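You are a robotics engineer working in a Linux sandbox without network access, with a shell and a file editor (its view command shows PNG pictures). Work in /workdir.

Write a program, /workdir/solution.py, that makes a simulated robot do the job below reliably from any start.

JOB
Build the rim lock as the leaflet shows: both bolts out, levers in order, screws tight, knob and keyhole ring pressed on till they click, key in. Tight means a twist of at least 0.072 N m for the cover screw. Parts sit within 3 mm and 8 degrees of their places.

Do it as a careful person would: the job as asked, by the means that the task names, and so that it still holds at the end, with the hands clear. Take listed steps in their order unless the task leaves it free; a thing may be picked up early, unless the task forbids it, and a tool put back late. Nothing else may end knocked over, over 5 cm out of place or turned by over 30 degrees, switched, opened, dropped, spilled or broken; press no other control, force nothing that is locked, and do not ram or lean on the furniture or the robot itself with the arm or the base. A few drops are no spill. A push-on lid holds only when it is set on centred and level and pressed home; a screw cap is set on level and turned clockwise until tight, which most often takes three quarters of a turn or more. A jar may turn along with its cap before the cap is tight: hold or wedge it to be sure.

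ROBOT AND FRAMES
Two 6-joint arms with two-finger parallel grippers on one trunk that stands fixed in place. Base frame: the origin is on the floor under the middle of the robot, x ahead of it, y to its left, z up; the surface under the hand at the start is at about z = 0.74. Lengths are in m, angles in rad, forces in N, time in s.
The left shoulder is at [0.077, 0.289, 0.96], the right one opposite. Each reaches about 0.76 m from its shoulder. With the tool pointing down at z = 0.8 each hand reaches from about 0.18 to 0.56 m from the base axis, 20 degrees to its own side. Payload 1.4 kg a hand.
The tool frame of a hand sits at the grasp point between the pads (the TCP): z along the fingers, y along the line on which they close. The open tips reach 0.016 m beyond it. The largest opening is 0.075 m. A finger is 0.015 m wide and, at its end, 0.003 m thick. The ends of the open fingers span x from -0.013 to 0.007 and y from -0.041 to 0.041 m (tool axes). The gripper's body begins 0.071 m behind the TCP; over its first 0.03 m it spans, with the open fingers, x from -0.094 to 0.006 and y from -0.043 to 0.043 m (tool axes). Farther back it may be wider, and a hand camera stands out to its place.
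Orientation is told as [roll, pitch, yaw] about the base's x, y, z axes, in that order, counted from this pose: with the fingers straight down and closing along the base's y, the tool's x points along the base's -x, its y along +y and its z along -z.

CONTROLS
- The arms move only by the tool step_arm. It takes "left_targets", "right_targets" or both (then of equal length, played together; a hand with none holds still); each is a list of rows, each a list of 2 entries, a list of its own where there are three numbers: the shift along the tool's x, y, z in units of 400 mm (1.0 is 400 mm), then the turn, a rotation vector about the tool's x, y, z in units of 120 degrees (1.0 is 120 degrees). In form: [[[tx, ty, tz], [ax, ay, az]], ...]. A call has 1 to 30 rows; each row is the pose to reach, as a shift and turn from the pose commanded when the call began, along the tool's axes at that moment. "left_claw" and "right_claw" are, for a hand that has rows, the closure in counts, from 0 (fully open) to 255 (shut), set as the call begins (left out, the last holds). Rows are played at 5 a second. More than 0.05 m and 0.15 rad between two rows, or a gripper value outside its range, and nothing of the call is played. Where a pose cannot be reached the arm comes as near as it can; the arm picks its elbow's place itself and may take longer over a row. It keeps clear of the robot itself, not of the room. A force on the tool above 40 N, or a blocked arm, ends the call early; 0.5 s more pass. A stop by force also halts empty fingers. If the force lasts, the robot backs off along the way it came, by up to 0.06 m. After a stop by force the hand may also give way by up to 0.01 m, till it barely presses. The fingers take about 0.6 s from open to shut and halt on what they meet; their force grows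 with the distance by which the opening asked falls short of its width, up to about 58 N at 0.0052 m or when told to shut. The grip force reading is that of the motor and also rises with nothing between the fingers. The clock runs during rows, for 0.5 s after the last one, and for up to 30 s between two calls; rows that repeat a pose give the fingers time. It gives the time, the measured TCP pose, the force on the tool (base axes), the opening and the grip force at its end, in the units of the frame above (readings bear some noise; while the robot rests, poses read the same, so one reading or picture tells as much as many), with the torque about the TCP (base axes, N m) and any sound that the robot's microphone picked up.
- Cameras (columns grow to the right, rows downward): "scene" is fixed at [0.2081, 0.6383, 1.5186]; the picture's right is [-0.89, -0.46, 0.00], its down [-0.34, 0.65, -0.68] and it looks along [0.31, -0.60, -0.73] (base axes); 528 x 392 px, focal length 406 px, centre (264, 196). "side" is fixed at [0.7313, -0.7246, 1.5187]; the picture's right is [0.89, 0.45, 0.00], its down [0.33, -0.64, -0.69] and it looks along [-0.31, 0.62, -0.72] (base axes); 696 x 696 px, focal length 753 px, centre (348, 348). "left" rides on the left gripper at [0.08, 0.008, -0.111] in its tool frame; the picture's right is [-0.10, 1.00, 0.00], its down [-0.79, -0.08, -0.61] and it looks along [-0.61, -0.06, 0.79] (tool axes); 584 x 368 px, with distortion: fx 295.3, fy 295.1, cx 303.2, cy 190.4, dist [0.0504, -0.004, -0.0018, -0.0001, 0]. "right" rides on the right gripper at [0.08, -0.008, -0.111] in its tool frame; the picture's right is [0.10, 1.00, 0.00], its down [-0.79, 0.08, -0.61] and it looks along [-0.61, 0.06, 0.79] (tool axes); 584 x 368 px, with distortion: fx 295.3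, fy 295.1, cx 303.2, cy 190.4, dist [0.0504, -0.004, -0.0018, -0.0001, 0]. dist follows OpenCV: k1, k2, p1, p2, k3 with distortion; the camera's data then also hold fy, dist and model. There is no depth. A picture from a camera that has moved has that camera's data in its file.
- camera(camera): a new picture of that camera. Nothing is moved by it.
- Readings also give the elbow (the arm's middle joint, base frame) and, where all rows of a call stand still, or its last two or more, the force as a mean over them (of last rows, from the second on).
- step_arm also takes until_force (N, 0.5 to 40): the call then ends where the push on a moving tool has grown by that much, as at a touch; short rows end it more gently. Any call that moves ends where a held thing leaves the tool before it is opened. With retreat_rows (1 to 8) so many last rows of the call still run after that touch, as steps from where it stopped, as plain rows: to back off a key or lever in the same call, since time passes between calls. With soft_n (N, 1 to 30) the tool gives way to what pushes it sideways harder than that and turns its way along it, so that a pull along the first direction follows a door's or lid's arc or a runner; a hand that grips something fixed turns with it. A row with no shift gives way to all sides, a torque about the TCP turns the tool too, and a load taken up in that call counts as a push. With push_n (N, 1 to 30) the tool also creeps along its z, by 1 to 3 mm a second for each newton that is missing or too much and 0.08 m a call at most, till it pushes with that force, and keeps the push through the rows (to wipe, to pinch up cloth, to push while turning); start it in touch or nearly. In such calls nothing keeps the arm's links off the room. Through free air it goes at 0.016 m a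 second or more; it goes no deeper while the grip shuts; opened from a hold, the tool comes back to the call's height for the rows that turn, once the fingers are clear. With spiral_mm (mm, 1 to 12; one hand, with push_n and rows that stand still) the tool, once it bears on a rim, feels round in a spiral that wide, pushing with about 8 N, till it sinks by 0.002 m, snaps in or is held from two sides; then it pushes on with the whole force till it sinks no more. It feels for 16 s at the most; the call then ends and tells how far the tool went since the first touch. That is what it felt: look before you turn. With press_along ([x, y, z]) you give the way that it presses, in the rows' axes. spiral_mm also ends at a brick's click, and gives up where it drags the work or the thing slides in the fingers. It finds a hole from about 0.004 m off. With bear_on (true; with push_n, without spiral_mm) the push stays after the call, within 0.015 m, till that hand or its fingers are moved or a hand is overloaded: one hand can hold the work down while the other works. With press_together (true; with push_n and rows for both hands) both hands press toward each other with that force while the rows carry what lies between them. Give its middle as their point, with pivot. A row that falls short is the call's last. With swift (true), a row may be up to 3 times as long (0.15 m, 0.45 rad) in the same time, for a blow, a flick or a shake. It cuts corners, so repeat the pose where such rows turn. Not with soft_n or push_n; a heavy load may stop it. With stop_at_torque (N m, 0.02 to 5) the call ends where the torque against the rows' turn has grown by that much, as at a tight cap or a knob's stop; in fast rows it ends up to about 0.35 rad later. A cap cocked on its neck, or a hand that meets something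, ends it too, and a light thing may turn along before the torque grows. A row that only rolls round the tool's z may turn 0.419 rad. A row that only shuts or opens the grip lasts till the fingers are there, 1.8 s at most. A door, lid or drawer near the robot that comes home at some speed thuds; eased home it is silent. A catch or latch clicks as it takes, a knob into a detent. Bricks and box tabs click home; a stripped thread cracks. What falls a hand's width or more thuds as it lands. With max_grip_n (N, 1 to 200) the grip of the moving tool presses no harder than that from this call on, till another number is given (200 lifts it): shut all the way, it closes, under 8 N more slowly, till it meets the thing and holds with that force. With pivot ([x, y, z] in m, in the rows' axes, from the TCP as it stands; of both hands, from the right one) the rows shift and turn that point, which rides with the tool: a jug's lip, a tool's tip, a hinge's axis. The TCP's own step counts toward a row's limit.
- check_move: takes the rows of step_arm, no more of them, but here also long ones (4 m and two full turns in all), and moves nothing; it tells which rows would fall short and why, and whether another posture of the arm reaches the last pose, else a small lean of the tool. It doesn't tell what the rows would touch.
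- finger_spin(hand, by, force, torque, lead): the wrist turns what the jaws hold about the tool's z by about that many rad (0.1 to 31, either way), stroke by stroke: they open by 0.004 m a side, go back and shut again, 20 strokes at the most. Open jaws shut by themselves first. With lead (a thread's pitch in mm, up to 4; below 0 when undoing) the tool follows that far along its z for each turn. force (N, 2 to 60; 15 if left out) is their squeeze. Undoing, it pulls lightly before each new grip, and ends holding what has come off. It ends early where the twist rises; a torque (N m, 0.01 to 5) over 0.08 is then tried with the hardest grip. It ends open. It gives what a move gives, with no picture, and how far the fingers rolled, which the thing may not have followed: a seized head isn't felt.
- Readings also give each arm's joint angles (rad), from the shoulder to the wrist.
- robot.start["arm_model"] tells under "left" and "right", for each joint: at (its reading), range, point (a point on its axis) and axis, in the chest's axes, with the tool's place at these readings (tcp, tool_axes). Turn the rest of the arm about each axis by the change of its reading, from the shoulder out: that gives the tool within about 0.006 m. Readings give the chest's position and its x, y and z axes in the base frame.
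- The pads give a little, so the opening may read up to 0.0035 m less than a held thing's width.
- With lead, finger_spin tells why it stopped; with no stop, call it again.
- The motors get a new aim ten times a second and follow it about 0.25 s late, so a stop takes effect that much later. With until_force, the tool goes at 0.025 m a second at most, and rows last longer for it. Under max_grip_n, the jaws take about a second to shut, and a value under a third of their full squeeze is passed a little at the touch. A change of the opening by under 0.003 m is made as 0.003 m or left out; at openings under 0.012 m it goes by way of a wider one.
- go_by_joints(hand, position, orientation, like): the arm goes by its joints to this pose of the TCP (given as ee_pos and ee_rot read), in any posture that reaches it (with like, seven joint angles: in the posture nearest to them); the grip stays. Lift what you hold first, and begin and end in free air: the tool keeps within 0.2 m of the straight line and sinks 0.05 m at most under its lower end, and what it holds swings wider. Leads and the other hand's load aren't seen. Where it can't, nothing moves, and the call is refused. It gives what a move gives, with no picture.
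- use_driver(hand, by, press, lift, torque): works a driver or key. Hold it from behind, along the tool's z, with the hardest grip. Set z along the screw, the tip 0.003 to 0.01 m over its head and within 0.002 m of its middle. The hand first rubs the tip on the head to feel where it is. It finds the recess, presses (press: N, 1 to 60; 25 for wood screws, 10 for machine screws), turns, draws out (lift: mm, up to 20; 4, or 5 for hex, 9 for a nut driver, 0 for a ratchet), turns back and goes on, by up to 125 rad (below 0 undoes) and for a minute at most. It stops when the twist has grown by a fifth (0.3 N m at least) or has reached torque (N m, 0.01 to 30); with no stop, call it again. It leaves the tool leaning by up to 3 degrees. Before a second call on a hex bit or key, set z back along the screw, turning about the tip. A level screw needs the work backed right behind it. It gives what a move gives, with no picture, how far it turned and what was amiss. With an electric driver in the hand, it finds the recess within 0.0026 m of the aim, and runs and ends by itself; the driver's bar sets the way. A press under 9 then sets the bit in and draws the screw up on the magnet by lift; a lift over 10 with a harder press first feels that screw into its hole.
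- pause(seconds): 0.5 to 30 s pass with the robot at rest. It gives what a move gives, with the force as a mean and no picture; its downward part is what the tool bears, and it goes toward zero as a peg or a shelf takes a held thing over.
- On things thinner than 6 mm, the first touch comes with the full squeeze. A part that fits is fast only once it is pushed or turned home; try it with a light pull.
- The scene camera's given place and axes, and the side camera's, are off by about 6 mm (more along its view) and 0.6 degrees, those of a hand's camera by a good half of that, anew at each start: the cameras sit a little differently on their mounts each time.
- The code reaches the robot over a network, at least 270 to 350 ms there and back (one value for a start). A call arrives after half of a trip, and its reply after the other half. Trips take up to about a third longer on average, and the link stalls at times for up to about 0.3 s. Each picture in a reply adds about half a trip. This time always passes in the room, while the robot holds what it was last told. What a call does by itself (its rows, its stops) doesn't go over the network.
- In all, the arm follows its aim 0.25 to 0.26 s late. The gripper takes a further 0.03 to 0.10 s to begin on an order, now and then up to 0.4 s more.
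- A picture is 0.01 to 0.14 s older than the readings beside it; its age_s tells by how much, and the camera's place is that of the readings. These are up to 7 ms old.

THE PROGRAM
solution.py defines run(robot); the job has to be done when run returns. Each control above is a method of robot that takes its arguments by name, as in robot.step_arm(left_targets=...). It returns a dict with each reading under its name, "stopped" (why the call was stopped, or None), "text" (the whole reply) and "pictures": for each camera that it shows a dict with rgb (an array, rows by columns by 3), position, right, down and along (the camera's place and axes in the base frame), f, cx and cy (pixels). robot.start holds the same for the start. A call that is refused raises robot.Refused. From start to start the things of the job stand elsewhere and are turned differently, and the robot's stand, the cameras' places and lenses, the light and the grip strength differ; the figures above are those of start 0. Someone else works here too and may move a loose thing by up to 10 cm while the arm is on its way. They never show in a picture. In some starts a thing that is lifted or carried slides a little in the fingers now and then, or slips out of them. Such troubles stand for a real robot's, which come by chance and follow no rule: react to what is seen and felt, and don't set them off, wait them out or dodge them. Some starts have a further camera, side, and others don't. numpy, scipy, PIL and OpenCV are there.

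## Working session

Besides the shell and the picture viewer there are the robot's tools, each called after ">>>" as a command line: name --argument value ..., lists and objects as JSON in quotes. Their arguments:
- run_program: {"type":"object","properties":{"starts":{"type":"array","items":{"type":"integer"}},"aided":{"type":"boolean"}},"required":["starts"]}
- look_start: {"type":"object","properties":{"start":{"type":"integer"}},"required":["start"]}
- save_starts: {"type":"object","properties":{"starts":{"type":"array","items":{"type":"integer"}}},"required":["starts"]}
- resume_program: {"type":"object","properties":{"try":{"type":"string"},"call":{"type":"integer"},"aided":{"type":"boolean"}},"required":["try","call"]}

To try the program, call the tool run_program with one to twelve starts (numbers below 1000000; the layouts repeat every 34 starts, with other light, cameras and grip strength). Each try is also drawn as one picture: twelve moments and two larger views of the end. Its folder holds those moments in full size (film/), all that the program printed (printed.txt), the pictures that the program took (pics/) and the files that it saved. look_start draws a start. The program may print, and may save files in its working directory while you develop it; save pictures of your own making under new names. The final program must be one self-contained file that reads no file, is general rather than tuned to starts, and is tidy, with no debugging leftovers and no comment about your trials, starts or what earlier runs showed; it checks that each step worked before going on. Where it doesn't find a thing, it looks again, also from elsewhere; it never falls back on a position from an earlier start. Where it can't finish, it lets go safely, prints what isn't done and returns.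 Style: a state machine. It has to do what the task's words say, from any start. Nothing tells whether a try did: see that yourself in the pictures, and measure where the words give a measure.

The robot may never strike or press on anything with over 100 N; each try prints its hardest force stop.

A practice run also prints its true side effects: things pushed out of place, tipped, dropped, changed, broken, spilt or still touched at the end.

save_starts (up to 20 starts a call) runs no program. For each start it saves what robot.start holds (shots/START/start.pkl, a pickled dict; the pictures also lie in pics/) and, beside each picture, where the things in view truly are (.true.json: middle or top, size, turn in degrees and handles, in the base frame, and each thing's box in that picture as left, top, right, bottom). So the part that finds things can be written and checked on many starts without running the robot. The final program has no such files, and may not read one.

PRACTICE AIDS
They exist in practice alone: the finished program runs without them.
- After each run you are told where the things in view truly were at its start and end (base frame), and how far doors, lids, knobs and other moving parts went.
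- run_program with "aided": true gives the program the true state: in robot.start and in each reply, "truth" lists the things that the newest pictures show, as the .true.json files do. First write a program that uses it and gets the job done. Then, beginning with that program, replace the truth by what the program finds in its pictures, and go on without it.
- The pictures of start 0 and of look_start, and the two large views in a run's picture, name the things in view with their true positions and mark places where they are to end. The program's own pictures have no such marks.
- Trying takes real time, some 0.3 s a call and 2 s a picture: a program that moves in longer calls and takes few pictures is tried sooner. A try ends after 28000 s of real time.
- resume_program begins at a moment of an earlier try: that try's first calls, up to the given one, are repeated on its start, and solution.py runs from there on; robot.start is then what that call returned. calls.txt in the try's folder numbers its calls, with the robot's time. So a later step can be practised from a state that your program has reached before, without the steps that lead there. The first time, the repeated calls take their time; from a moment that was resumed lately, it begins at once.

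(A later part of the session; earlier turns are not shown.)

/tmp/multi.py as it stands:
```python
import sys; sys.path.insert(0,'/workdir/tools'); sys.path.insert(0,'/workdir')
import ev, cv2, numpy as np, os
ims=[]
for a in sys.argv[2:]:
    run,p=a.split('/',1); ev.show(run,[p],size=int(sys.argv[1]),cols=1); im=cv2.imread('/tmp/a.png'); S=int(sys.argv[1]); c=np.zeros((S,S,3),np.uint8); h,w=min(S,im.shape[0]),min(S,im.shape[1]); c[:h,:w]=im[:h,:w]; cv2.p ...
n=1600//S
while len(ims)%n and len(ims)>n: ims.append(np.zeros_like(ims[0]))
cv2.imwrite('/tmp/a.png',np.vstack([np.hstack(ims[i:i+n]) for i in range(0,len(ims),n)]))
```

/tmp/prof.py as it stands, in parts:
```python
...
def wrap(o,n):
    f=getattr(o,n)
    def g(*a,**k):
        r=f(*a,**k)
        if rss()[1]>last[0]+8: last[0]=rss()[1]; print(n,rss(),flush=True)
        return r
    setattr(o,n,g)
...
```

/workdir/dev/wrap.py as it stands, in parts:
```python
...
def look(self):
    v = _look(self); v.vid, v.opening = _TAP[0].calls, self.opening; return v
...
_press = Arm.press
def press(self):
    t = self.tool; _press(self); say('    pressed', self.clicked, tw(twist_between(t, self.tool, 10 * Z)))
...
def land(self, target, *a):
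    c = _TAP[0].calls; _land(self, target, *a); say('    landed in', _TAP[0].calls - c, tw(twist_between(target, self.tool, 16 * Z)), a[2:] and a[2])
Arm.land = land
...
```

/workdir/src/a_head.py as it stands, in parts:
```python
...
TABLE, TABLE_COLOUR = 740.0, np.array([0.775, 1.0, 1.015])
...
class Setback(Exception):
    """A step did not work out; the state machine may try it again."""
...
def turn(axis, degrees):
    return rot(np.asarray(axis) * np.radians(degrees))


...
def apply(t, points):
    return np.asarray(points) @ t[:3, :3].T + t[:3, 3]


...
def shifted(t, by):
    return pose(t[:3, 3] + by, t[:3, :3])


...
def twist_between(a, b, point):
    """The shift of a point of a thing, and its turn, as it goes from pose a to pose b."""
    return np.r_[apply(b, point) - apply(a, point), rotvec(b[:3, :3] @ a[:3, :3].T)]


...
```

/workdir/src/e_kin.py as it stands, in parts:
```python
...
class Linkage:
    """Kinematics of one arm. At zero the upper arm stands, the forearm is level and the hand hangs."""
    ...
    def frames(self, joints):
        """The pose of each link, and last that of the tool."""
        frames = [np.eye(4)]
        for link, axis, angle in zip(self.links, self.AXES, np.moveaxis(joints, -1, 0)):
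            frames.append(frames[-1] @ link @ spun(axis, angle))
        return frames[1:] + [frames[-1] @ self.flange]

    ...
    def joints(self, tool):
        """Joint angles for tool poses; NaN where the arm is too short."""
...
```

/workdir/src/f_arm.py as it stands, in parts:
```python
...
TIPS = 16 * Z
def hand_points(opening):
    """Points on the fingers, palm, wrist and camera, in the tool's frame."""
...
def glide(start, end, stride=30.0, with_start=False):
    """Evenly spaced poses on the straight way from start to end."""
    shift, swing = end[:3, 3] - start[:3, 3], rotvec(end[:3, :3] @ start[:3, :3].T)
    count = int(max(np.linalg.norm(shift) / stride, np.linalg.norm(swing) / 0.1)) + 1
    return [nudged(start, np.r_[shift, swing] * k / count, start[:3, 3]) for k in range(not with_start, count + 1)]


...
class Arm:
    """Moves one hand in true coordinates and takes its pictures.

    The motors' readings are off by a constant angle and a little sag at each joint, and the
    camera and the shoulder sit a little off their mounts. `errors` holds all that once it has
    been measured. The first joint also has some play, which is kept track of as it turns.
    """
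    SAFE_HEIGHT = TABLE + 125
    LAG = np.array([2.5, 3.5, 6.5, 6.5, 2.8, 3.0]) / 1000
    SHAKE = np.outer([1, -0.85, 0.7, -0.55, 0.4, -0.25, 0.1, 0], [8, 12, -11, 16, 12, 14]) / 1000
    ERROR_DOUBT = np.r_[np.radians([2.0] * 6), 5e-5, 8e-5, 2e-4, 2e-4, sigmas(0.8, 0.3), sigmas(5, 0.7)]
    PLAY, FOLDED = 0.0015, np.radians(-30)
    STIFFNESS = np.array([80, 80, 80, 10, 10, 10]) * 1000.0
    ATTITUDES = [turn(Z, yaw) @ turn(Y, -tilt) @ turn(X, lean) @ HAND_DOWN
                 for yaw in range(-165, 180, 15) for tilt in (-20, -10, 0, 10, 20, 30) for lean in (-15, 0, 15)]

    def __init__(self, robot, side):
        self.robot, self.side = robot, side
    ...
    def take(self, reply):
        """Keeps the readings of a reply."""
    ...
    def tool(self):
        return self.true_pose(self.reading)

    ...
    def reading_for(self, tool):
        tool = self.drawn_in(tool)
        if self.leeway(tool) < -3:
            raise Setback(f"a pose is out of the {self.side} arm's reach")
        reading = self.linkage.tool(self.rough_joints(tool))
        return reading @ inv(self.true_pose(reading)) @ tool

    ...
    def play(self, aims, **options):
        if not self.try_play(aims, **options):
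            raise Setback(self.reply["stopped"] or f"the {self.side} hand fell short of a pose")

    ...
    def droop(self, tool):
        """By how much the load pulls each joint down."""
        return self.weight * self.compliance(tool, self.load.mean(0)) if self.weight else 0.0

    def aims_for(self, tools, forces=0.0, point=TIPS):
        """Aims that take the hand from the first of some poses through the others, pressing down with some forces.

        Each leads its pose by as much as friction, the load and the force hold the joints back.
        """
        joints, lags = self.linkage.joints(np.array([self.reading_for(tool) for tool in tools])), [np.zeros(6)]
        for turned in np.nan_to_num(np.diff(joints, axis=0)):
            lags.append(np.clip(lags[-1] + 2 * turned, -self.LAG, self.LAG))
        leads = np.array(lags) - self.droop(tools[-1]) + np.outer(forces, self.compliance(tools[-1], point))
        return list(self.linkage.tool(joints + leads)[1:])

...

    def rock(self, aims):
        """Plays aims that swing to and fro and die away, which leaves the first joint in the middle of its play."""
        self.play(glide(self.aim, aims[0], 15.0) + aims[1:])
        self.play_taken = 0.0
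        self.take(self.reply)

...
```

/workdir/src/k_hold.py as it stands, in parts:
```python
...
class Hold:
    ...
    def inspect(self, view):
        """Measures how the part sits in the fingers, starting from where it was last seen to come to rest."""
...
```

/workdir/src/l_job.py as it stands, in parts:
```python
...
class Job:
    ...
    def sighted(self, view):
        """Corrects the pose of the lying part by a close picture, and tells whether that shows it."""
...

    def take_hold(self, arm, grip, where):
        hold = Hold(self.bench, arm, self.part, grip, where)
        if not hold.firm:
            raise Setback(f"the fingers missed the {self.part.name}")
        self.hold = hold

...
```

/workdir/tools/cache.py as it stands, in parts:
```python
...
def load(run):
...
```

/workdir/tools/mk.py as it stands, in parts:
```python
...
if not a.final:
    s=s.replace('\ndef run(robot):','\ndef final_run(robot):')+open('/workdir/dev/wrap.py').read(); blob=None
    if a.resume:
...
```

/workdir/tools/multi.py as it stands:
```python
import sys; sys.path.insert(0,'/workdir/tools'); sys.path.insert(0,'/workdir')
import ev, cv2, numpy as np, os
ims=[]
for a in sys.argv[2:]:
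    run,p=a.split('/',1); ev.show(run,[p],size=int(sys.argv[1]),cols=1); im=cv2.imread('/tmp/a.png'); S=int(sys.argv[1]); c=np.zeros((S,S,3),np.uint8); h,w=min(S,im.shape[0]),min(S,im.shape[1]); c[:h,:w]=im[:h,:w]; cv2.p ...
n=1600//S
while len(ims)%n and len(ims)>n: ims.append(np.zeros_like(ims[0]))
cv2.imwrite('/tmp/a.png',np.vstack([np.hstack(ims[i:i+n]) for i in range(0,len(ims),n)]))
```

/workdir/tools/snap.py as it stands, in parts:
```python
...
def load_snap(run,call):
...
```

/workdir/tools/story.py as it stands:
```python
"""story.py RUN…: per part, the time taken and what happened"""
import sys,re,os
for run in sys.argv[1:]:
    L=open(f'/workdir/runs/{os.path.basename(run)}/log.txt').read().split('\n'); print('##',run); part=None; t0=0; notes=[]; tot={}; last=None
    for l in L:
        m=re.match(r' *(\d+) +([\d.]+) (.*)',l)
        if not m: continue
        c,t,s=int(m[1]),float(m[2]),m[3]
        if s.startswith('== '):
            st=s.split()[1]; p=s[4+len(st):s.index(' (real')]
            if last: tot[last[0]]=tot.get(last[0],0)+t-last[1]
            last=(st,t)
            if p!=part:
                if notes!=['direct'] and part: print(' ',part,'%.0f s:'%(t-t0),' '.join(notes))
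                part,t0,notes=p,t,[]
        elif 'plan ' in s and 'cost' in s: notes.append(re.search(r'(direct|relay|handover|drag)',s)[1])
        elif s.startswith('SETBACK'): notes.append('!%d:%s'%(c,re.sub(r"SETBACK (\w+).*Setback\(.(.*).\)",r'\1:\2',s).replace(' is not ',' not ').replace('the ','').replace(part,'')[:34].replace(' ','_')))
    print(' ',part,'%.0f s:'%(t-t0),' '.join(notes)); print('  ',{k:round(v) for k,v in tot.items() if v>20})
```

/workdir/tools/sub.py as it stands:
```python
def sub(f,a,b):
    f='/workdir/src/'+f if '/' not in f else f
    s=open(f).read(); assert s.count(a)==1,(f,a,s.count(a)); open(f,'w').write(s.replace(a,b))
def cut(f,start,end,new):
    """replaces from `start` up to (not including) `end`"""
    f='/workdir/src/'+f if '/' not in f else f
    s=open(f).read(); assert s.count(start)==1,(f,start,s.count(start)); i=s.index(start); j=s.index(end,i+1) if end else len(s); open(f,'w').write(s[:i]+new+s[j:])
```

View /tmp/a.png

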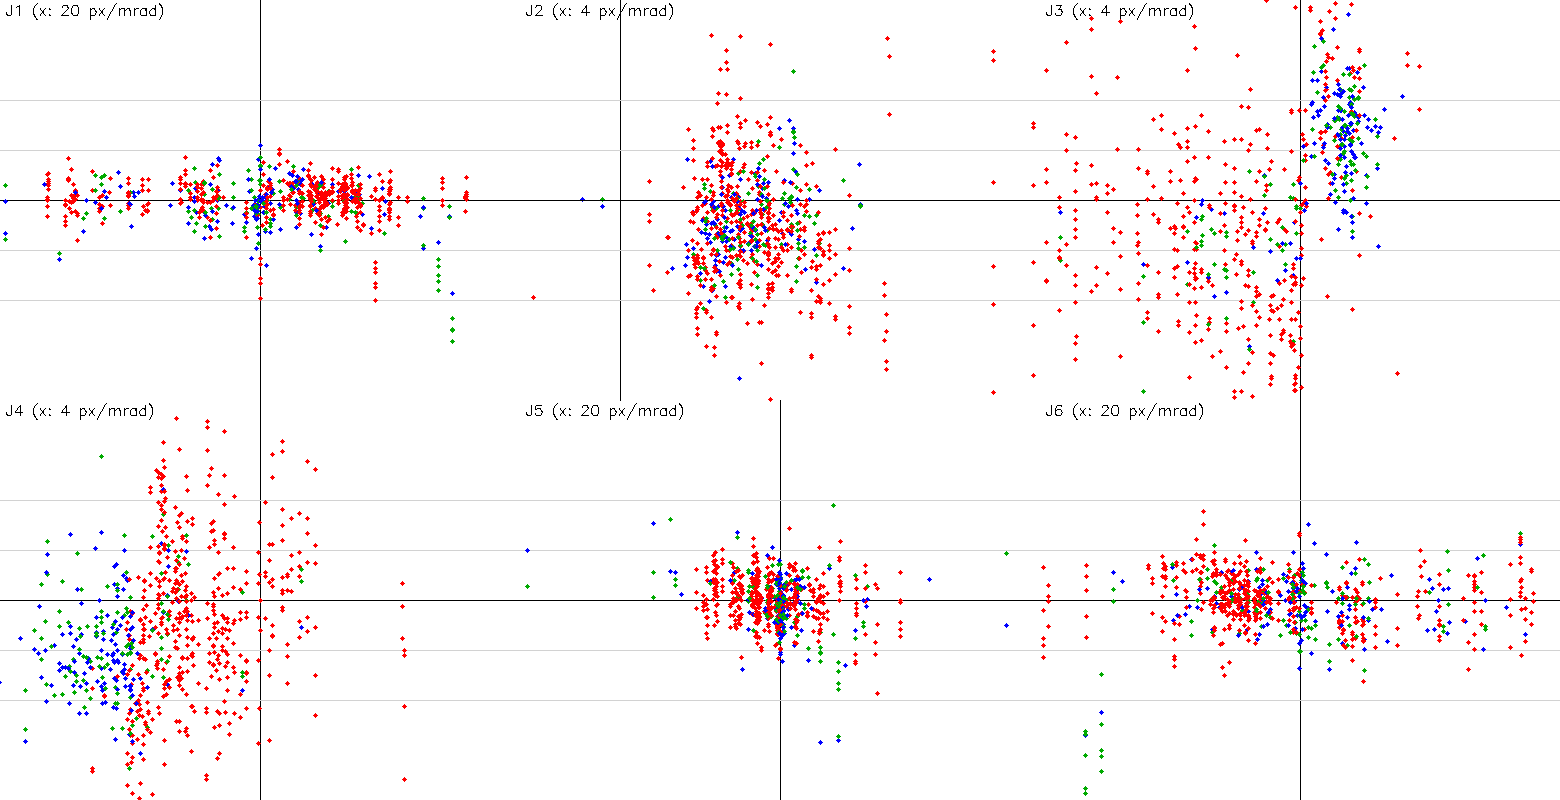

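```bash
cd /workdir && export OMP_NUM_THREADS=1 && cat > /tmp/lagfit.py <<'EOF'
import sys; sys.path.insert(0,'/workdir/tools')
from snap import *
from scipy.optimize import least_squares
np.set_printoptions(precision=2,suppress=True,linewidth=200)
job=load_snap('051_start1048',232); arm=job.bench.arms[0]; Lk=arm.linkage
R=[r for r in pickle.load(open('/tmp/landj.pkl','rb')) if r[3]>4 and np.isfinite(r[6]).all() and np.isfinite(r[5]).all()]
D=np.array([r[5] for r in R]); E=np.array([r[6] for r in R]); K=np.array([r[2] for r in R]); Q=np.array([r[4] for r in R]); lev=np.array(['lever' in r[1] for r in R])
def jac(q):
    f=Lk.frames(q); tip=apply(f[-1],TIPS); Rz=turn(Z,-np.degrees(q[0]))
    return np.array([np.r_[Rz@np.cross(F[:3,k],tip-F[:3,3]),100*Rz@F[:3,k]] for F,k in zip(f,Linkage.AXES)]).T/1000
Jc=np.array([jac(q) for q in Q]); V=np.einsum('nij,nj->ni',Jc,E)
LAG=Arm.LAG*1000; lead=np.clip(2*D,-LAG,LAG)
print('raw',np.median(V,0),1.48*np.median(abs(V-np.median(V,0)),0))
for name,s in (('all',K>=0),('first',K==0),('nolever',~lev),('D3>0',D[:,2]>2),('D3<0',D[:,2]<-2)):
    def res(p): return (V[s]-np.einsum('nij,nj->ni',Jc[s],lead[s]/LAG*p[:6]+np.r_[0,0,p[6],p[7],0,0])).ravel()
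    for free in (6,8):
        p=least_squares(lambda p: np.r_[res(np.r_[p,np.zeros(8-free)]),p/30],np.zeros(free),loss='soft_l1').x; r=res(np.r_[p,np.zeros(8-free)]).reshape(-1,6)
        print(name,s.sum(),'excess',p,'before',np.median(V[s],0)[:3],np.sqrt(np.median(V[s]**2,0))*1.48,'after',np.sqrt(np.median(r**2,0))*1.48)
for lo,hi in ((-200,-50),(-50,-30),(-30,-15),(-15,-6),(-6,-2),(-2,0),(0,2),(2,6),(6,12),(12,40)):
    s=(D[:,2]>=lo)&(D[:,2]<hi); print(lo,hi,s.sum(),'elbow %.0f'%np.degrees(Q[s,2]).mean(),'E',np.median(E[s],0),'V',np.median(V[s],0), 'first', np.median(V[s&(K==0)],0)[[0,2]])
EOF
timeout 300 python3 /tmp/lagfit.py
```

```text
raw [ 1.34  0.04  1.6  -0.   -0.54  0.  ] [2.32 0.76 2.64 0.22 0.55 0.26]
all 750 excess [-0.06 -2.19  4.87  3.05 -0.5  -0.06] before [1.34 0.04 1.6 ] [2.5  0.76 2.64 0.22 0.81 0.26] after [0.98 0.77 1.31 0.22 0.42 0.26]
all 750 excess [-0.05 -3.28  4.7   3.07 -0.42  0.14  2.22 -2.01] before [1.34 0.04 1.6 ] [2.5  0.76 2.64 0.22 0.81 0.26] after [0.99 0.76 1.28 0.22 0.37 0.26]
first 280 excess [ 0.05 -1.38  4.36  3.45  0.15 -0.25] before [ 0.13 -0.    0.3 ] [1.73 0.74 1.41 0.22 0.55 0.26] after [0.88 0.74 0.93 0.22 0.37 0.23]
first 280 excess [ 0.07 -2.93  4.23  5.39  0.33 -0.11  2.79 -0.34] before [ 0.13 -0.    0.3 ] [1.73 0.74 1.41 0.22 0.55 0.26] after [0.8  0.74 0.93 0.21 0.34 0.25]
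nolever 350 excess [-0.29 -1.47  4.17  3.29 -0.69 -0.  ] before [ 0.96 -0.12  1.09] [2.35 0.77 2.08 0.23 0.58 0.26] after [1.05 0.8  1.03 0.24 0.39 0.27]
nolever 350 excess [-0.27 -2.7   4.16  6.4  -0.49  0.03  1.79  1.88] before [ 0.96 -0.12  1.09] [2.35 0.77 2.08 0.23 0.58 0.26] after [0.96 0.79 1.02 0.24 0.37 0.27]
D3>0 275 excess [ 0.09 -2.57  6.2   5.02  0.37  0.81] before [-0.62 -0.13 -0.4 ] [1.21 0.65 0.89 0.23 0.37 0.26] after [0.76 0.64 0.87 0.23 0.31 0.28]
D3>0 275 excess [ 0.09 -2.73 -8.94  2.64  0.37  0.79 15.37 -2.64] before [-0.62 -0.13 -0.4 ] [1.21 0.65 0.89 0.23 0.37 0.26] after [0.77 0.63 0.91 0.23 0.3  0.28]
D3<0 412 excess [-0.05 -3.07  3.83  3.16 -0.62 -0.58] before [2.42 0.19 2.89] [3.67 0.83 4.27 0.19 1.3  0.26] after [1.2  0.81 1.71 0.21 0.44 0.17]
D3<0 412 excess [-0.05 -4.12  5.82  3.09 -0.59 -0.35  4.44 -2.38] before [2.42 0.19 2.89] [3.67 0.83 4.27 0.19 1.3  0.26] after [1.18 0.82 1.7  0.2  0.44 0.2 ]
-200 -50 66 elbow -55 E [ 0.7  -6.62 -0.35  1.81  1.02  0.04] V [ 1.18  0.71  4.69  0.1  -0.56  0.17] first [0.13 1.6 ]
-50 -30 67 elbow -48 E [ 0.27 -3.03 -3.31 -2.91  0.18  0.55] V [ 2.62  0.    3.09 -0.   -1.01  0.  ] first [2.06 2.3 ]
-30 -15 142 elbow -42 E [ 0.2  -2.4  -4.49 -2.1   0.63 -0.2 ] V [ 2.69  0.22  3.09  0.06 -1.02  0.  ] first [2.45 2.68]
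-15 -6 94 elbow -49 E [ 0.1  -0.91 -6.76 -0.71 -0.01  0.62] V [ 2.77 -0.08  2.69 -0.04 -0.99  0.  ] first [2.76 2.49]
-6 -2 43 elbow -38 E [-0.09 -0.01 -8.35  1.5   0.32  0.32] V [ 2.4  -0.08  1.69  0.05 -0.67 -0.  ] first [2.48 1.59]
-2 0 34 elbow -39 E [-0.58  2.49 -8.01  3.73  0.36 -0.12] V [ 2.   -0.11  1.75  0.06 -0.26 -0.  ] first [1.61 0.95]
0 2 29 elbow -35 E [ 0.09 -0.13 -0.64 -0.61  0.05 -0.29] V [ 0.46 -0.06  0.4  -0.   -0.25 -0.  ] first [0.35 0.35]
2 6 38 elbow -26 E [  0.65  -5.24  11.33 -10.35  -0.4   -0.93] V [-0.76  0.25 -0.5  -0.   -0.32  0.  ] first [-0.65 -0.5 ]
6 12 115 elbow -13 E [-0.14 -2.92  6.85 -5.87 -0.53  0.13] V [-0.51 -0.19 -0.4  -0.06 -0.17  0.  ] first [-0.47 -0.4 ]
12 40 122 elbow -10 E [-0.36 -3.91  7.33 -6.59 -0.96  0.11] V [-0.64 -0.16 -0.35 -0.09 -0.17 -0.  ] first [-0.63 -0.5 ]
```

```bash
cd /workdir && cat src/k_screw.py; grep -n "aims_for\|\.land(\|\.ease(\|\.rock(" src/*.py; cat tools/feel.py; python3 tools/story.py 051_start1050 051_start1041 | cut -c1-1800
```

```text
# ---------------------------------------------------------------- turning a screw with the fingers

class Spinner:
    """One hand, upright over a screw that stands in its hole."""
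    YAWS = np.arange(360, -360, -7.5)
    PITCH, TIGHT = 0.7, 0.1
    OPEN, SHUT = 19.0, 6.5

    def __init__(self, bench, screw):
        self.bench, self.screw = bench, screw
        self.home = bench.case.where @ screw.home
        self.arm = bench.use(max(bench.arms, key=lambda arm: len(self.sweep(arm))))
        self.yaws = self.sweep(self.arm)
        if len(self.yaws) < 8:
            raise Setback(f"no hand can turn the {screw.name}")

    def tools(self, yaws):
        """Poses with the fingertips round the head, just above the cover."""
        return np.array([pose(apply(self.home, Z * 31), turn(Z, yaw) @ HAND_DOWN) for yaw in yaws])

    def sweep(self, arm):
        """The longest clockwise run of yaws that an arm can go through."""
        tools = self.tools(self.YAWS)
        runs, count = ndimage.label(np.minimum(arm.leeway(tools), arm.leeway(moved(tools, 18 * Z))) > 3)
        return max((self.YAWS[runs == k + 1] for k in range(count)), key=len, default=[])

    def measure(self):
        """Looks at the screw, and tells how far it stands above its seat."""
        self.arm.set_opening(self.OPEN)
        self.arm.travel(shifted(self.tools(self.yaws)[0], 14 * Z))
        view = self.arm.look()
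        self.home = self.bench.sight_lock(view) @ self.screw.home
        guess = shifted(self.home, Z * (self.screw.where - self.home)[2, 3])
        score, self.screw.where = track(Match([view], SCREW, self.bench.others(self.screw)), guess, self.home,
                                        sigmas((0.4, 0.4, 2), (3, 3, 0.1)), ([0], [0], steps(8, 1), [0], [0], [0]))
        height = (self.screw.where - self.home)[2, 3]
        if score < 0.28 or height < -2.5:
            raise Setback(f"the {self.screw.name} is not in its hole")
        return height

    def run_down(self, depth):
        """Turns the screw in, stroke by stroke, by about that depth or till it grows stiff."""
        arm, tools = self.arm, self.tools(self.yaws)
        aims = arm.aims_for(tools)
        arm.land(tools[0], Z, 10)
        start = arm.aim
        for _ in range(int(depth / self.PITCH * len(self.YAWS) / 2 / len(aims)) + 1):
            start = shifted(start, 0.7 * twist_between(arm.tool, tools[0], TIPS)[:3])
            arm.set_opening(self.SHUT)
            gripped = arm.opening > self.SHUT + 0.3
            stiff = gripped and not arm.try_play(aims, stop_at_torque=self.TIGHT + 0.04)
            arm.set_opening(self.OPEN)
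            if stiff or not gripped:
                break
            arm.play([shifted(aim, 4 * Z) for aim in (*aims[::-3], start, start)], swift=True)
            arm.play([shifted(start, 2 * Z), start])
        arm.move(shifted(arm.tool, 14 * Z))

    def tighten(self):
        """Turns on with the wrist's own feel for the twist, and tells whether that rose to the full torque at once."""
        arm = self.arm
        arm.land(self.tools(self.yaws)[0], Z, 10)
        arm.take(arm.robot.finger_spin(hand=arm.side, by=2.0, force=20, torque=self.TIGHT, lead=self.PITCH))
        rolled = re.search(r"fingers rolled: (-?[\d.]+)", arm.reply["text"])
        tight = "rose to the torque" in arm.reply["text"] and bool(rolled) and abs(float(rolled[1])) < 0.8
        arm.lose_aim()
        arm.move(shifted(arm.tool, 16 * Z))
        return tight
src/f_arm.py:167:    def aims_for(self, tools, forces=0.0, point=TIPS):
src/f_arm.py:179:        self.follow(self.aims_for(glide(self.tool, target, stride, True), force))
src/f_arm.py:191:        self.rock([*self.linkage.tool(joints + np.r_[self.SHAKE[-1:], self.SHAKE]), *self.aims_for([target, *onward], forces)])
src/f_arm.py:199:            self.ease(*glide(shifted(goal, height * way), goal, 4.0, True))
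src/k_hold.py:104:        arm.rock(arm.aims_for([arm.tool, *tools], np.r_[0, forces], apply(self.in_hand, part.tip)))
src/k_hold.py:142:            self.arm.ease(*glide(shifted(goal, 5 * Z), goal, 2.0, True), force=0.5)
src/k_screw.py:46:        aims = arm.aims_for(tools)
src/k_screw.py:47:        arm.land(tools[0], Z, 10)
src/k_screw.py:64:        arm.land(self.tools(self.yaws)[0], Z, 10)
src/l_job.py:96:        arm.ease(shifted(part.where @ grip.tool, 18 * way))
src/l_job.py:98:        arm.land(part.where @ grip.tool, way, 12)
src/l_job.py:126:        hold.arm.ease(*[hold.tool_for(shifted(stop, height * Z)) for height in (7, 5, 3, 1, 0, -1, -1.5)], force=0.6)
src/l_job.py:141:            taker.land(where @ grip.tool @ pose(-back * Z), -taker.tool[:3, 2], 10)
src/l_job.py:162:            arm.ease(hold.tool_for(shifted(home, Z * (part.entry + 7))))
src/l_job.py:186:        arm.land(home @ grip.tool, Z, 12)
"""feel.py PART GLOB: tap and push results"""
import re,glob,sys
for f in sorted(sum((glob.glob(f'/workdir/runs/{g}/log.txt') for g in sys.argv[2:]),[])):
    part=None; out=[]
    for l in open(f):
        m=re.match(r' *(\d+) +([\d.]+) (.*)',l)
        if not m: continue
        s=m[3].strip()
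        if s.startswith('== '):
            st=s.split()[1]; part=s[4+len(st):s.index(' (real')]; continue
        if part and sys.argv[1] in part:
            if s.startswith('plan '): out.append('\n    %s %s'%(m[1],re.sub(r'plan (\w)\w+ cost (\S+) width (\S+) at \[.*\] tilt (\S+) (\w+).*',r'\1 w\3 \4 \5',s)))
            elif st=='fit' and s.startswith('track') and 'COVER' not in s and 'CASE' not in s: out.append('v%s:%s'%(m[1],re.search(r'score 0(\S+)',s)[1]))
            elif s.startswith(('tap','push')): v=[float(x) for x in re.search(r'-> \[(.*)\]',s)[1].split()]; out.append('%s%.1f(%.0f,%.0f)'%(s[0],v[2],v[0],v[1]))
            elif s.startswith('FEEL'): out.append('T' if 'True' in s else 'F')
            elif s.startswith('SETBACK'): out.append('!'+s[-26:-2])
    if out: print(f.split('/')[-2][:3]+f.split('start')[-1][:-8].rjust(4),' '.join(out).lstrip('\n'))
## 051_start1050
  None 615 s: 
  green lever 412 s: relay !328:pick:fingers_missed_ relay !366:pick:something_is_in_way_of_left_h relay direct !421:pick:_not_where_it_was direct
  latch 134 s: direct !554:fit:_sits_badly_in_fingers direct
  spring 833 s: relay direct !696:check:_not_seen_in_its_place direct !754:fit:stopped_in_row_2_(right_hand): direct !792:pick:something_is_in_way_of_right_ !816:choose:no_hand_can_get_at_ relay direct !906:check:_not_seen_in_its_place
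  first screw 614 s: relay direct
  second screw 6482 s: relay !1435:find:_was_not_found direct !1456:pick:fingers_missed_ direct !1673:pick:fingers_missed_ direct !1888:pick:fingers_missed_ !2092:find:_was_not_found direct !2304:pick:_not_where_it_was !2515:find:_was_not_found drag direct !2942:pick:fingers_missed_ !3158:find:_was_not_found !3371:find:_was_not_found !3522:find:right_hand_fell_short_of_a_po drag !3672:drag:_not_where_it_was
   {'survey': 615, 'pick': 1027, 'fit': 486, 'check': 184, 'recover': 121, 'find': 6649, 'set_down': 105, 'screw_down': 375, 'drag': 51}
## 051_start1041
  None 518 s: 
  first screw 909 s: relay direct
  spindle 2992 s: direct !1070:fit:_sits_badly_in_fingers direct !1085:pick:_not_where_it_was direct !1137:check:_not_seen_in_its_place !1285:find:right_hand_fell_short_of_a_po drag !1424:drag:_not_where_it_was drag handover !1678:pick:fingers_missed_ !1839:find:left_hand_fell_short_of_a_pos drag
   {'survey': 518, 'pick': 620, 'fit': 436, 'check': 226, 'set_down': 43, 'screw_down': 1204, 'recover': 27, 'find': 2050, 'drag': 85}
```

```bash
cd /workdir && export OMP_NUM_THREADS=1 && python3 - <<'EOF'
import sys; sys.path.insert(0,'tools')
from sub import *
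f='src/f_arm.py'
sub(f,'''    LAG = np.array([2.5, 3.5, 6.5, 6.5, 2.8, 3.0]) / 1000
''','''    LAG = np.array([2.5, 3.5, 6.5, 6.5, 2.8, 3.0]) / 1000          # of each joint behind its aim while it turns
    FINAL_LAG = np.array([4.0, 5.3, 2.2, 3.3, 2.8, 3.0]) / 1000    # and when it has come to rest
''')
sub(f,'def aims_for(self, tools, forces=0.0, point=TIPS):','def aims_for(self, tools, forces=0.0, point=TIPS, lag=LAG):')
sub(f,'-self.LAG, self.LAG))','-lag, lag))')
cut(f,'    def rock(self, aims):','    def press(self):','''    def rock(self, aims, onward=0.0):
        """Plays aims that swing to and fro and die away, which centres the first joint in its play till it turns onward."""
        self.play(glide(self.aim, aims[0], 15.0) + aims[1:])
        self.play_taken = -onward
        self.take(self.reply)

    def ease(self, target, *onward, force=0.0):
        """Goes to a pose, shakes the friction out of the joints there, and goes on through some further poses."""
        tools = [target, *onward]
        first, last = (self.linkage.joints(self.reading_for(tool)) for tool in (target, tools[-1]))
        shake = self.linkage.tool(first - self.droop(target) + np.r_[self.SHAKE[-1:], self.SHAKE])
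        forces = force * np.linspace(0, 1, len(tools)) ** 4
        self.rock([*shake, *self.aims_for(tools, forces, lag=self.FINAL_LAG)], last[0] - first[0])

    def land(self, target, way, height, look_again=None):
        """Comes straight down on a pose, and again if the fingertips end too far off. They may stop short on the table."""
        short = max(TABLE + 1.3 - apply(target, hand_points(self.opening))[:, 2].min(), 0)
        lead = np.zeros(3)
        for attempt in range(6):
            goal = shifted(target, lead - min(2 * short, 2) * Z)
            self.ease(*glide(shifted(goal, height * way), goal, 4.0, True))
            miss = twist_between(self.tool, target, TIPS)[:3]
            miss[2] = min(miss[2] + short, 0) if short else miss[2]
            harmless = 0.4 * (miss @ target[:3, 1]) * target[:3, 1]
            if np.linalg.norm((miss - harmless) / (1.3, 1.3, 0.8)) < 1 + attempt / 5 or np.linalg.norm(miss) > 10:
                break
            if look_again and miss[2] < -2.5:    # a finger may be standing on the part
                target = look_again()
            else:
                lead = np.clip(lead + 0.3 * miss, -1.5, 1.5)
        if np.linalg.norm(miss) > 4:
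            raise Setback(f"something is in the way of the {self.side} hand")

''')
f='src/l_job.py'
sub(f,'''        arm.land(part.where @ grip.tool, way, 12)
        self.take_hold(arm, grip, part.where)
        self.hold.inspect(arm.look())''','''        arm.land(part.where @ grip.tool, way, 12, self.aim_again)
        self.take_hold(arm, grip, part.where)
        self.hold.inspect(arm.look())''')
sub(f,'''    def take_hold(self, arm, grip, where):''','''    def aim_again(self):
        self.sighted(self.plan.arm.look())
        return self.part.where @ self.plan.grip.tool

    def take_hold(self, arm, grip, where):''')
sub('dev/wrap.py',"16 * Z)), a[2:] and a[2])","16 * Z)))")
EOF
show(){ awk -v a=$2 -v b=$3 '$1>=a && $1<=b' runs/$1/log.txt | grep -v "travel" | cut -c1-210; }; show 051_start1041 1050 1140
```

```text
1051 2815.3    track v[1051] COVER score 0.53 moved [-0.9 -0.3 -0.3][0.3 -0.2 0.1]
1051 2815.3    track v[1048, 1051] SCREW score 0.61 moved [0.2 0.6 0.5][-0.4 0.2 0.0]
1051 2815.3    CONVINCING second screw score 0.61 agreement 0.89
1051 2815.3 == next_part second screw (real 8095 s, cpu 228 s, 327 MB)
1051 2815.3 == choose spindle (real 8095 s, cpu 228 s, 327 MB)
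1051 2815.3    plan right cost 4.5 width 8 at [505.6 114.2 767.0] tilt 38° direct
1051 2815.3 == pick spindle (real 8096 s, cpu 229 s, 327 MB)
1052 2819.6     opening right 23.5 -> 24.1 tool went [0.6 -0.4 -0.4]
1056 2833.2    track v[1056] SPINDLE score 0.45 moved [-0.8 -0.3 -0.1][0.0 0.1 -0.4]
1057 2836.7       ease  [-0.0 -0.4 0.6][-0.0 0.0 0.0]
1059 2838.0    track v[1059] SPINDLE score 0.47 moved [1.6 0.3 0.2][-0.0 0.0 0.0]
1060 2842.1       ease onward [1.5 1.7 3.1][0.4 -0.5 0.1]
1061 2845.3       ease onward [1.6 0.7 2.2][0.5 -0.4 0.2]
1062 2848.6       ease onward [1.4 2.5 3.3][0.3 -0.3 0.3]
1063 2851.9       ease onward [1.4 0.7 2.6][0.3 -0.3 0.1]
1063 2851.9     landed in 4 [0.2 -0.7 1.1][0.3 -0.3 0.1] ()
1064 2855.3     opening right 0.0 -> 7.0 tool went [0.4 0.6 -1.6]
1065 2857.0     opening right 0.0 -> 7.0 tool went [0.0 -0.0 -0.1]
1067 2858.3    track v[1067] SPINDLE score 0.35 moved [-0.2 -2.8 6.1][-12.6 2.2 0.4]
1070 2862.3    track v[1070] SPINDLE score 0.42 moved [-0.1 0.2 0.0][0.2 -0.1 -0.2]
1070 2862.3 == fit spindle (real 8127 s, cpu 230 s, 327 MB)
1070 2862.3 SETBACK fit spindle Setback('the spindle sits badly in the fingers')
1070 2862.3 == recover spindle (real 8127 s, cpu 230 s, 327 MB)
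1071 2865.1 == put_back spindle (real 8130 s, cpu 230 s, 327 MB)
1071 2865.1 == set_down spindle (real 8130 s, cpu 231 s, 327 MB)
1074 2872.3    track v[1074] SPINDLE score 0.44 moved [-0.1 0.1 0.1][0.3 -0.0 -0.2]
1075 2877.2       ease onward [-1.9 -0.6 -0.9][0.0 0.0 0.0]
1077 2880.3     opening right 23.5 -> 22.9 tool went [-0.0 0.0 0.0]
1080 2883.5    track v[1080] SPINDLE score 0.20 moved [-1.7 -11.2 0.5][-0.3 0.2 1.1]
1080 2883.5 == choose spindle (real 8149 s, cpu 231 s, 327 MB)
1080 2883.5    plan right cost 0.7 width 8 at [332.4 37.1 767.0] tilt 0° direct
1080 2883.5 == pick spindle (real 8149 s, cpu 232 s, 327 MB)
1081 2886.4     opening right 23.5 -> 22.9 tool went [0.1 -0.2 -0.0]
1085 2897.0    track v[1085] SPINDLE score 0.04 moved [-0.5 -0.7 -0.0][0.0 -0.0 -0.2]
1085 2897.0 SETBACK pick spindle Setback('the spindle is not where it was')
1085 2897.0 == recover spindle (real 8157 s, cpu 232 s, 327 MB)
1087 2900.3     opening right 26.9 -> 27.0 tool went [-0.0 -0.0 -0.1]
1088 2902.0 == find spindle (real 8160 s, cpu 232 s, 327 MB)
1088 2902.0    EXAMINE [332.4 37.1 767.0]
1090 2909.6     opening left 75.0 -> 74.7 tool went [-1.2 0.1 0.2]
1096 2922.9    CONVINCING spindle score 0.53 agreement 0.71
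1096 2922.9    fits 0.53 0.51 0.46 0.52 0.53 0.50 0.43 0.43 0.51 0.21 0.22 0.24 0.22 0.30 views [1093, 1096] -> True [('0.60', '[331.3 25.2 745.6]', [-0.97, 0.24, 0.04])]
1096 2922.9 == choose spindle (real 8176 s, cpu 237 s, 327 MB)
1096 2922.9    plan right cost 5.8 width 7.7 at [331.3 25.2 745.6] tilt 44° direct
1096 2922.9 == pick spindle (real 8178 s, cpu 238 s, 327 MB)
1098 2936.9     opening right 21.7 -> 22.2 tool went [-0.6 0.4 -0.5]
1102 2948.1    track v[1102] SPINDLE score 0.26 moved [-0.9 -1.3 -1.2][0.9 0.4 0.2]
1103 2950.6     opening right 15.7 -> 15.2 tool went [-0.2 0.0 -0.3]
1104 2953.5       ease  [-0.1 -0.1 -0.2][-0.3 0.1 -0.1]
1106 2954.9    track v[1106] SPINDLE score 0.37 moved [-0.1 -0.4 -0.3][-0.1 0.2 -1.3]
1107 2958.7       ease onward [1.7 1.4 2.6][0.4 -0.3 0.3]
1108 2962.0       ease onward [1.0 1.5 2.5][0.4 -0.3 0.2]
1108 2962.0     landed in 2 [0.4 0.9 0.5][0.4 -0.3 0.2] ()
1109 2964.8     opening right 0.0 -> 7.4 tool went [1.5 1.1 -0.1]
1110 2966.5     opening right 0.0 -> 6.3 tool went [-0.1 0.0 -0.0]
1112 2967.8    track v[1112] SPINDLE score 0.21 moved [-0.2 0.0 0.0][0.2 0.1 0.2]
1115 2971.8    track v[1115] SPINDLE score 0.33 moved [0.1 -0.1 -0.8][1.8 -0.4 0.7]
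1115 2971.8 == fit spindle (real 8210 s, cpu 239 s, 327 MB)
1119 2984.9    track v[1119] SPINDLE score 0.31 moved [-0.1 0.6 0.0][-1.2 -0.0 0.1]
1119 2984.9    track v[1119] COVER score 0.58 moved [0.2 -1.0 -0.5][-0.3 0.3 0.2]
1120 2988.3       ease  [-0.7 0.0 -0.4][0.1 0.1 -0.1]
1122 2989.6    track v[1122] SPINDLE score 0.31 moved [-0.2 0.7 0.0][-1.0 0.1 0.1]
1122 2989.6    track v[1122] COVER score 0.60 moved [0.4 -0.6 -0.2][-0.3 0.1 0.1]
1123 2996.8      tap [0.0 0.0] rim 33.5 swing 2.0 -> [-1.2 -1.4 27.0]
1124 2999.7      push -> [-1.2 -1.2 21.2]
1125 3002.6      push -> [-0.3 1.2 20.4]
1126 3009.0      tap [-0.8 -1.0] rim 20.4 swing 3.5 -> [-0.4 -1.5 14.0]
1127 3011.9      push -> [-0.3 -1.3 9.0]
1127 3011.9     FEEL spindle True calls 5 [-0.3 -1.3 9.0][-0.2 0.0 0.4]
1129 3014.9     opening right 23.2 -> 23.3 tool went [0.0 0.0 0.0]
1130 3017.2 == fasten spindle (real 8322 s, cpu 240 s, 327 MB)
1130 3017.2 == check spindle (real 8322 s, cpu 240 s, 327 MB)
1131 3019.2     opening right 75.0 -> 74.7 tool went [-0.0 -0.1 0.4]
1134 3025.8    track v[1134] COVER score 0.48 moved [1.0 0.1 -0.5][0.0 -0.1 0.1]
1137 3031.7    track v[1137] COVER score 0.51 moved [-0.9 -0.5 -0.1][0.2 -0.1 0.1]
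1137 3031.7    track v[1134, 1137] SPINDLE score 0.31 moved [0.8 -0.7 0.3][-0.2 -0.3 0.1]
1137 3031.7    CONVINCING spindle score 0.31 agreement -0.51
1137 3031.7 SETBACK check spindle Setback('the spindle is not seen in its place')
1137 3031.7 == recover spindle (real 8332 s, cpu 241 s, 327 MB)
1139 3035.3     opening right 78.7 -> 74.7 tool went [0.0 -0.0 0.1]
1140 3036.9 == find spindle (real 8334 s, cpu 241 s, 327 MB)
```

```bash
cd /workdir && export OMP_NUM_THREADS=1 && rm -f /tmp/a.png; timeout 200 python3 tools/multi.py 400 051_start1041/1059:SPINDLE 051_start1041/1067:SPINDLE 051_start1041/1070:SPINDLE 051_start1041/1074:SPINDLE 051_start1041/1080:SPINDLE 051_start1041/1085:SPINDLE 051_start1041/1119:SPINDLE 051_start1041/1122:SPINDLE 051_start1041/1134:SPINDLE 051_start1041/1137:SPINDLE; show(){ awk -v a=$2 -v b=$3 '$1>=a && $1<=b' runs/$1/log.txt | grep -E "EXAM|CONV|fits|==" | cut -c1-230; }; show 051_start1041 1140 1290
```

```text
1140 3036.9 == find spindle (real 8334 s, cpu 241 s, 327 MB)
1150 3058.8    EXAMINE [308.0 -86.0 752.0]
1156 3071.6    CONVINCING spindle score 0.14 agreement 0.21
1156 3071.6    fits 0.10 0.05 0.14 0.05 0.05 0.09 0.04 0.04 0.10 0.10 0.10 0.11 0.10 views [1143, 1146, 1150, 1153, 1156] -> False []
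1156 3071.6    EXAMINE [362.0 -90.0 752.0]
1162 3085.3    CONVINCING spindle score 0.08 agreement -0.28
1162 3085.3    fits 0.04 0.05 0.03 0.02 0.05 0.08 0.04 0.04 0.04 0.05 0.03 0.03 0.05 views [1143, 1146, 1150, 1153, 1156, 1159, 1162] -> False []
1162 3085.3    EXAMINE [652.0 -248.0 752.0]
1169 3111.8    CONVINCING spindle score 0.26 agreement 0.73
1169 3111.8    fits 0.26 0.22 0.26 0.20 0.23 0.24 0.20 0.20 0.28 0.21 0.19 0.19 0.22 views [1146, 1150, 1153, 1156, 1159, 1162, 1165, 1169] -> False []
1227 3240.9    EXAMINE [318.0 -42.0 752.0]
1235 3264.5    CONVINCING spindle score 0.21 agreement 0.01
1235 3264.5    fits 0.11 0.04 0.03 0.04 0.07 0.05 0.05 0.05 0.11 0.21 0.18 0.18 0.21 views [1211, 1215, 1218, 1221, 1224, 1227, 1232, 1235] -> False []
1235 3264.5    EXAMINE [378.0 -42.0 752.0]
1243 3293.6    CONVINCING spindle score 0.08 agreement 0.14
1243 3293.6    fits 0.10 0.08 0.09 0.08 0.09 0.09 0.06 0.06 0.10 0.06 0.06 0.06 0.06 views [1218, 1221, 1224, 1227, 1232, 1235, 1240, 1243] -> False []
1243 3293.6    EXAMINE [558.0 -394.0 752.0]
1249 3311.5    CONVINCING spindle score 0.32 agreement 0.10
1249 3311.5    fits 0.32 0.29 0.32 0.32 0.29 0.31 0.32 0.31 0.32 0.06 0.07 0.07 0.06 views [1224, 1227, 1232, 1235, 1240, 1243, 1246, 1249] -> False []
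1285 3398.3 == recover spindle (real 8595 s, cpu 285 s, 347 MB)
1285 3398.3 == find spindle (real 8595 s, cpu 285 s, 347 MB)
1285 3398.3    EXAMINE [562.0 -488.0 752.0]
```

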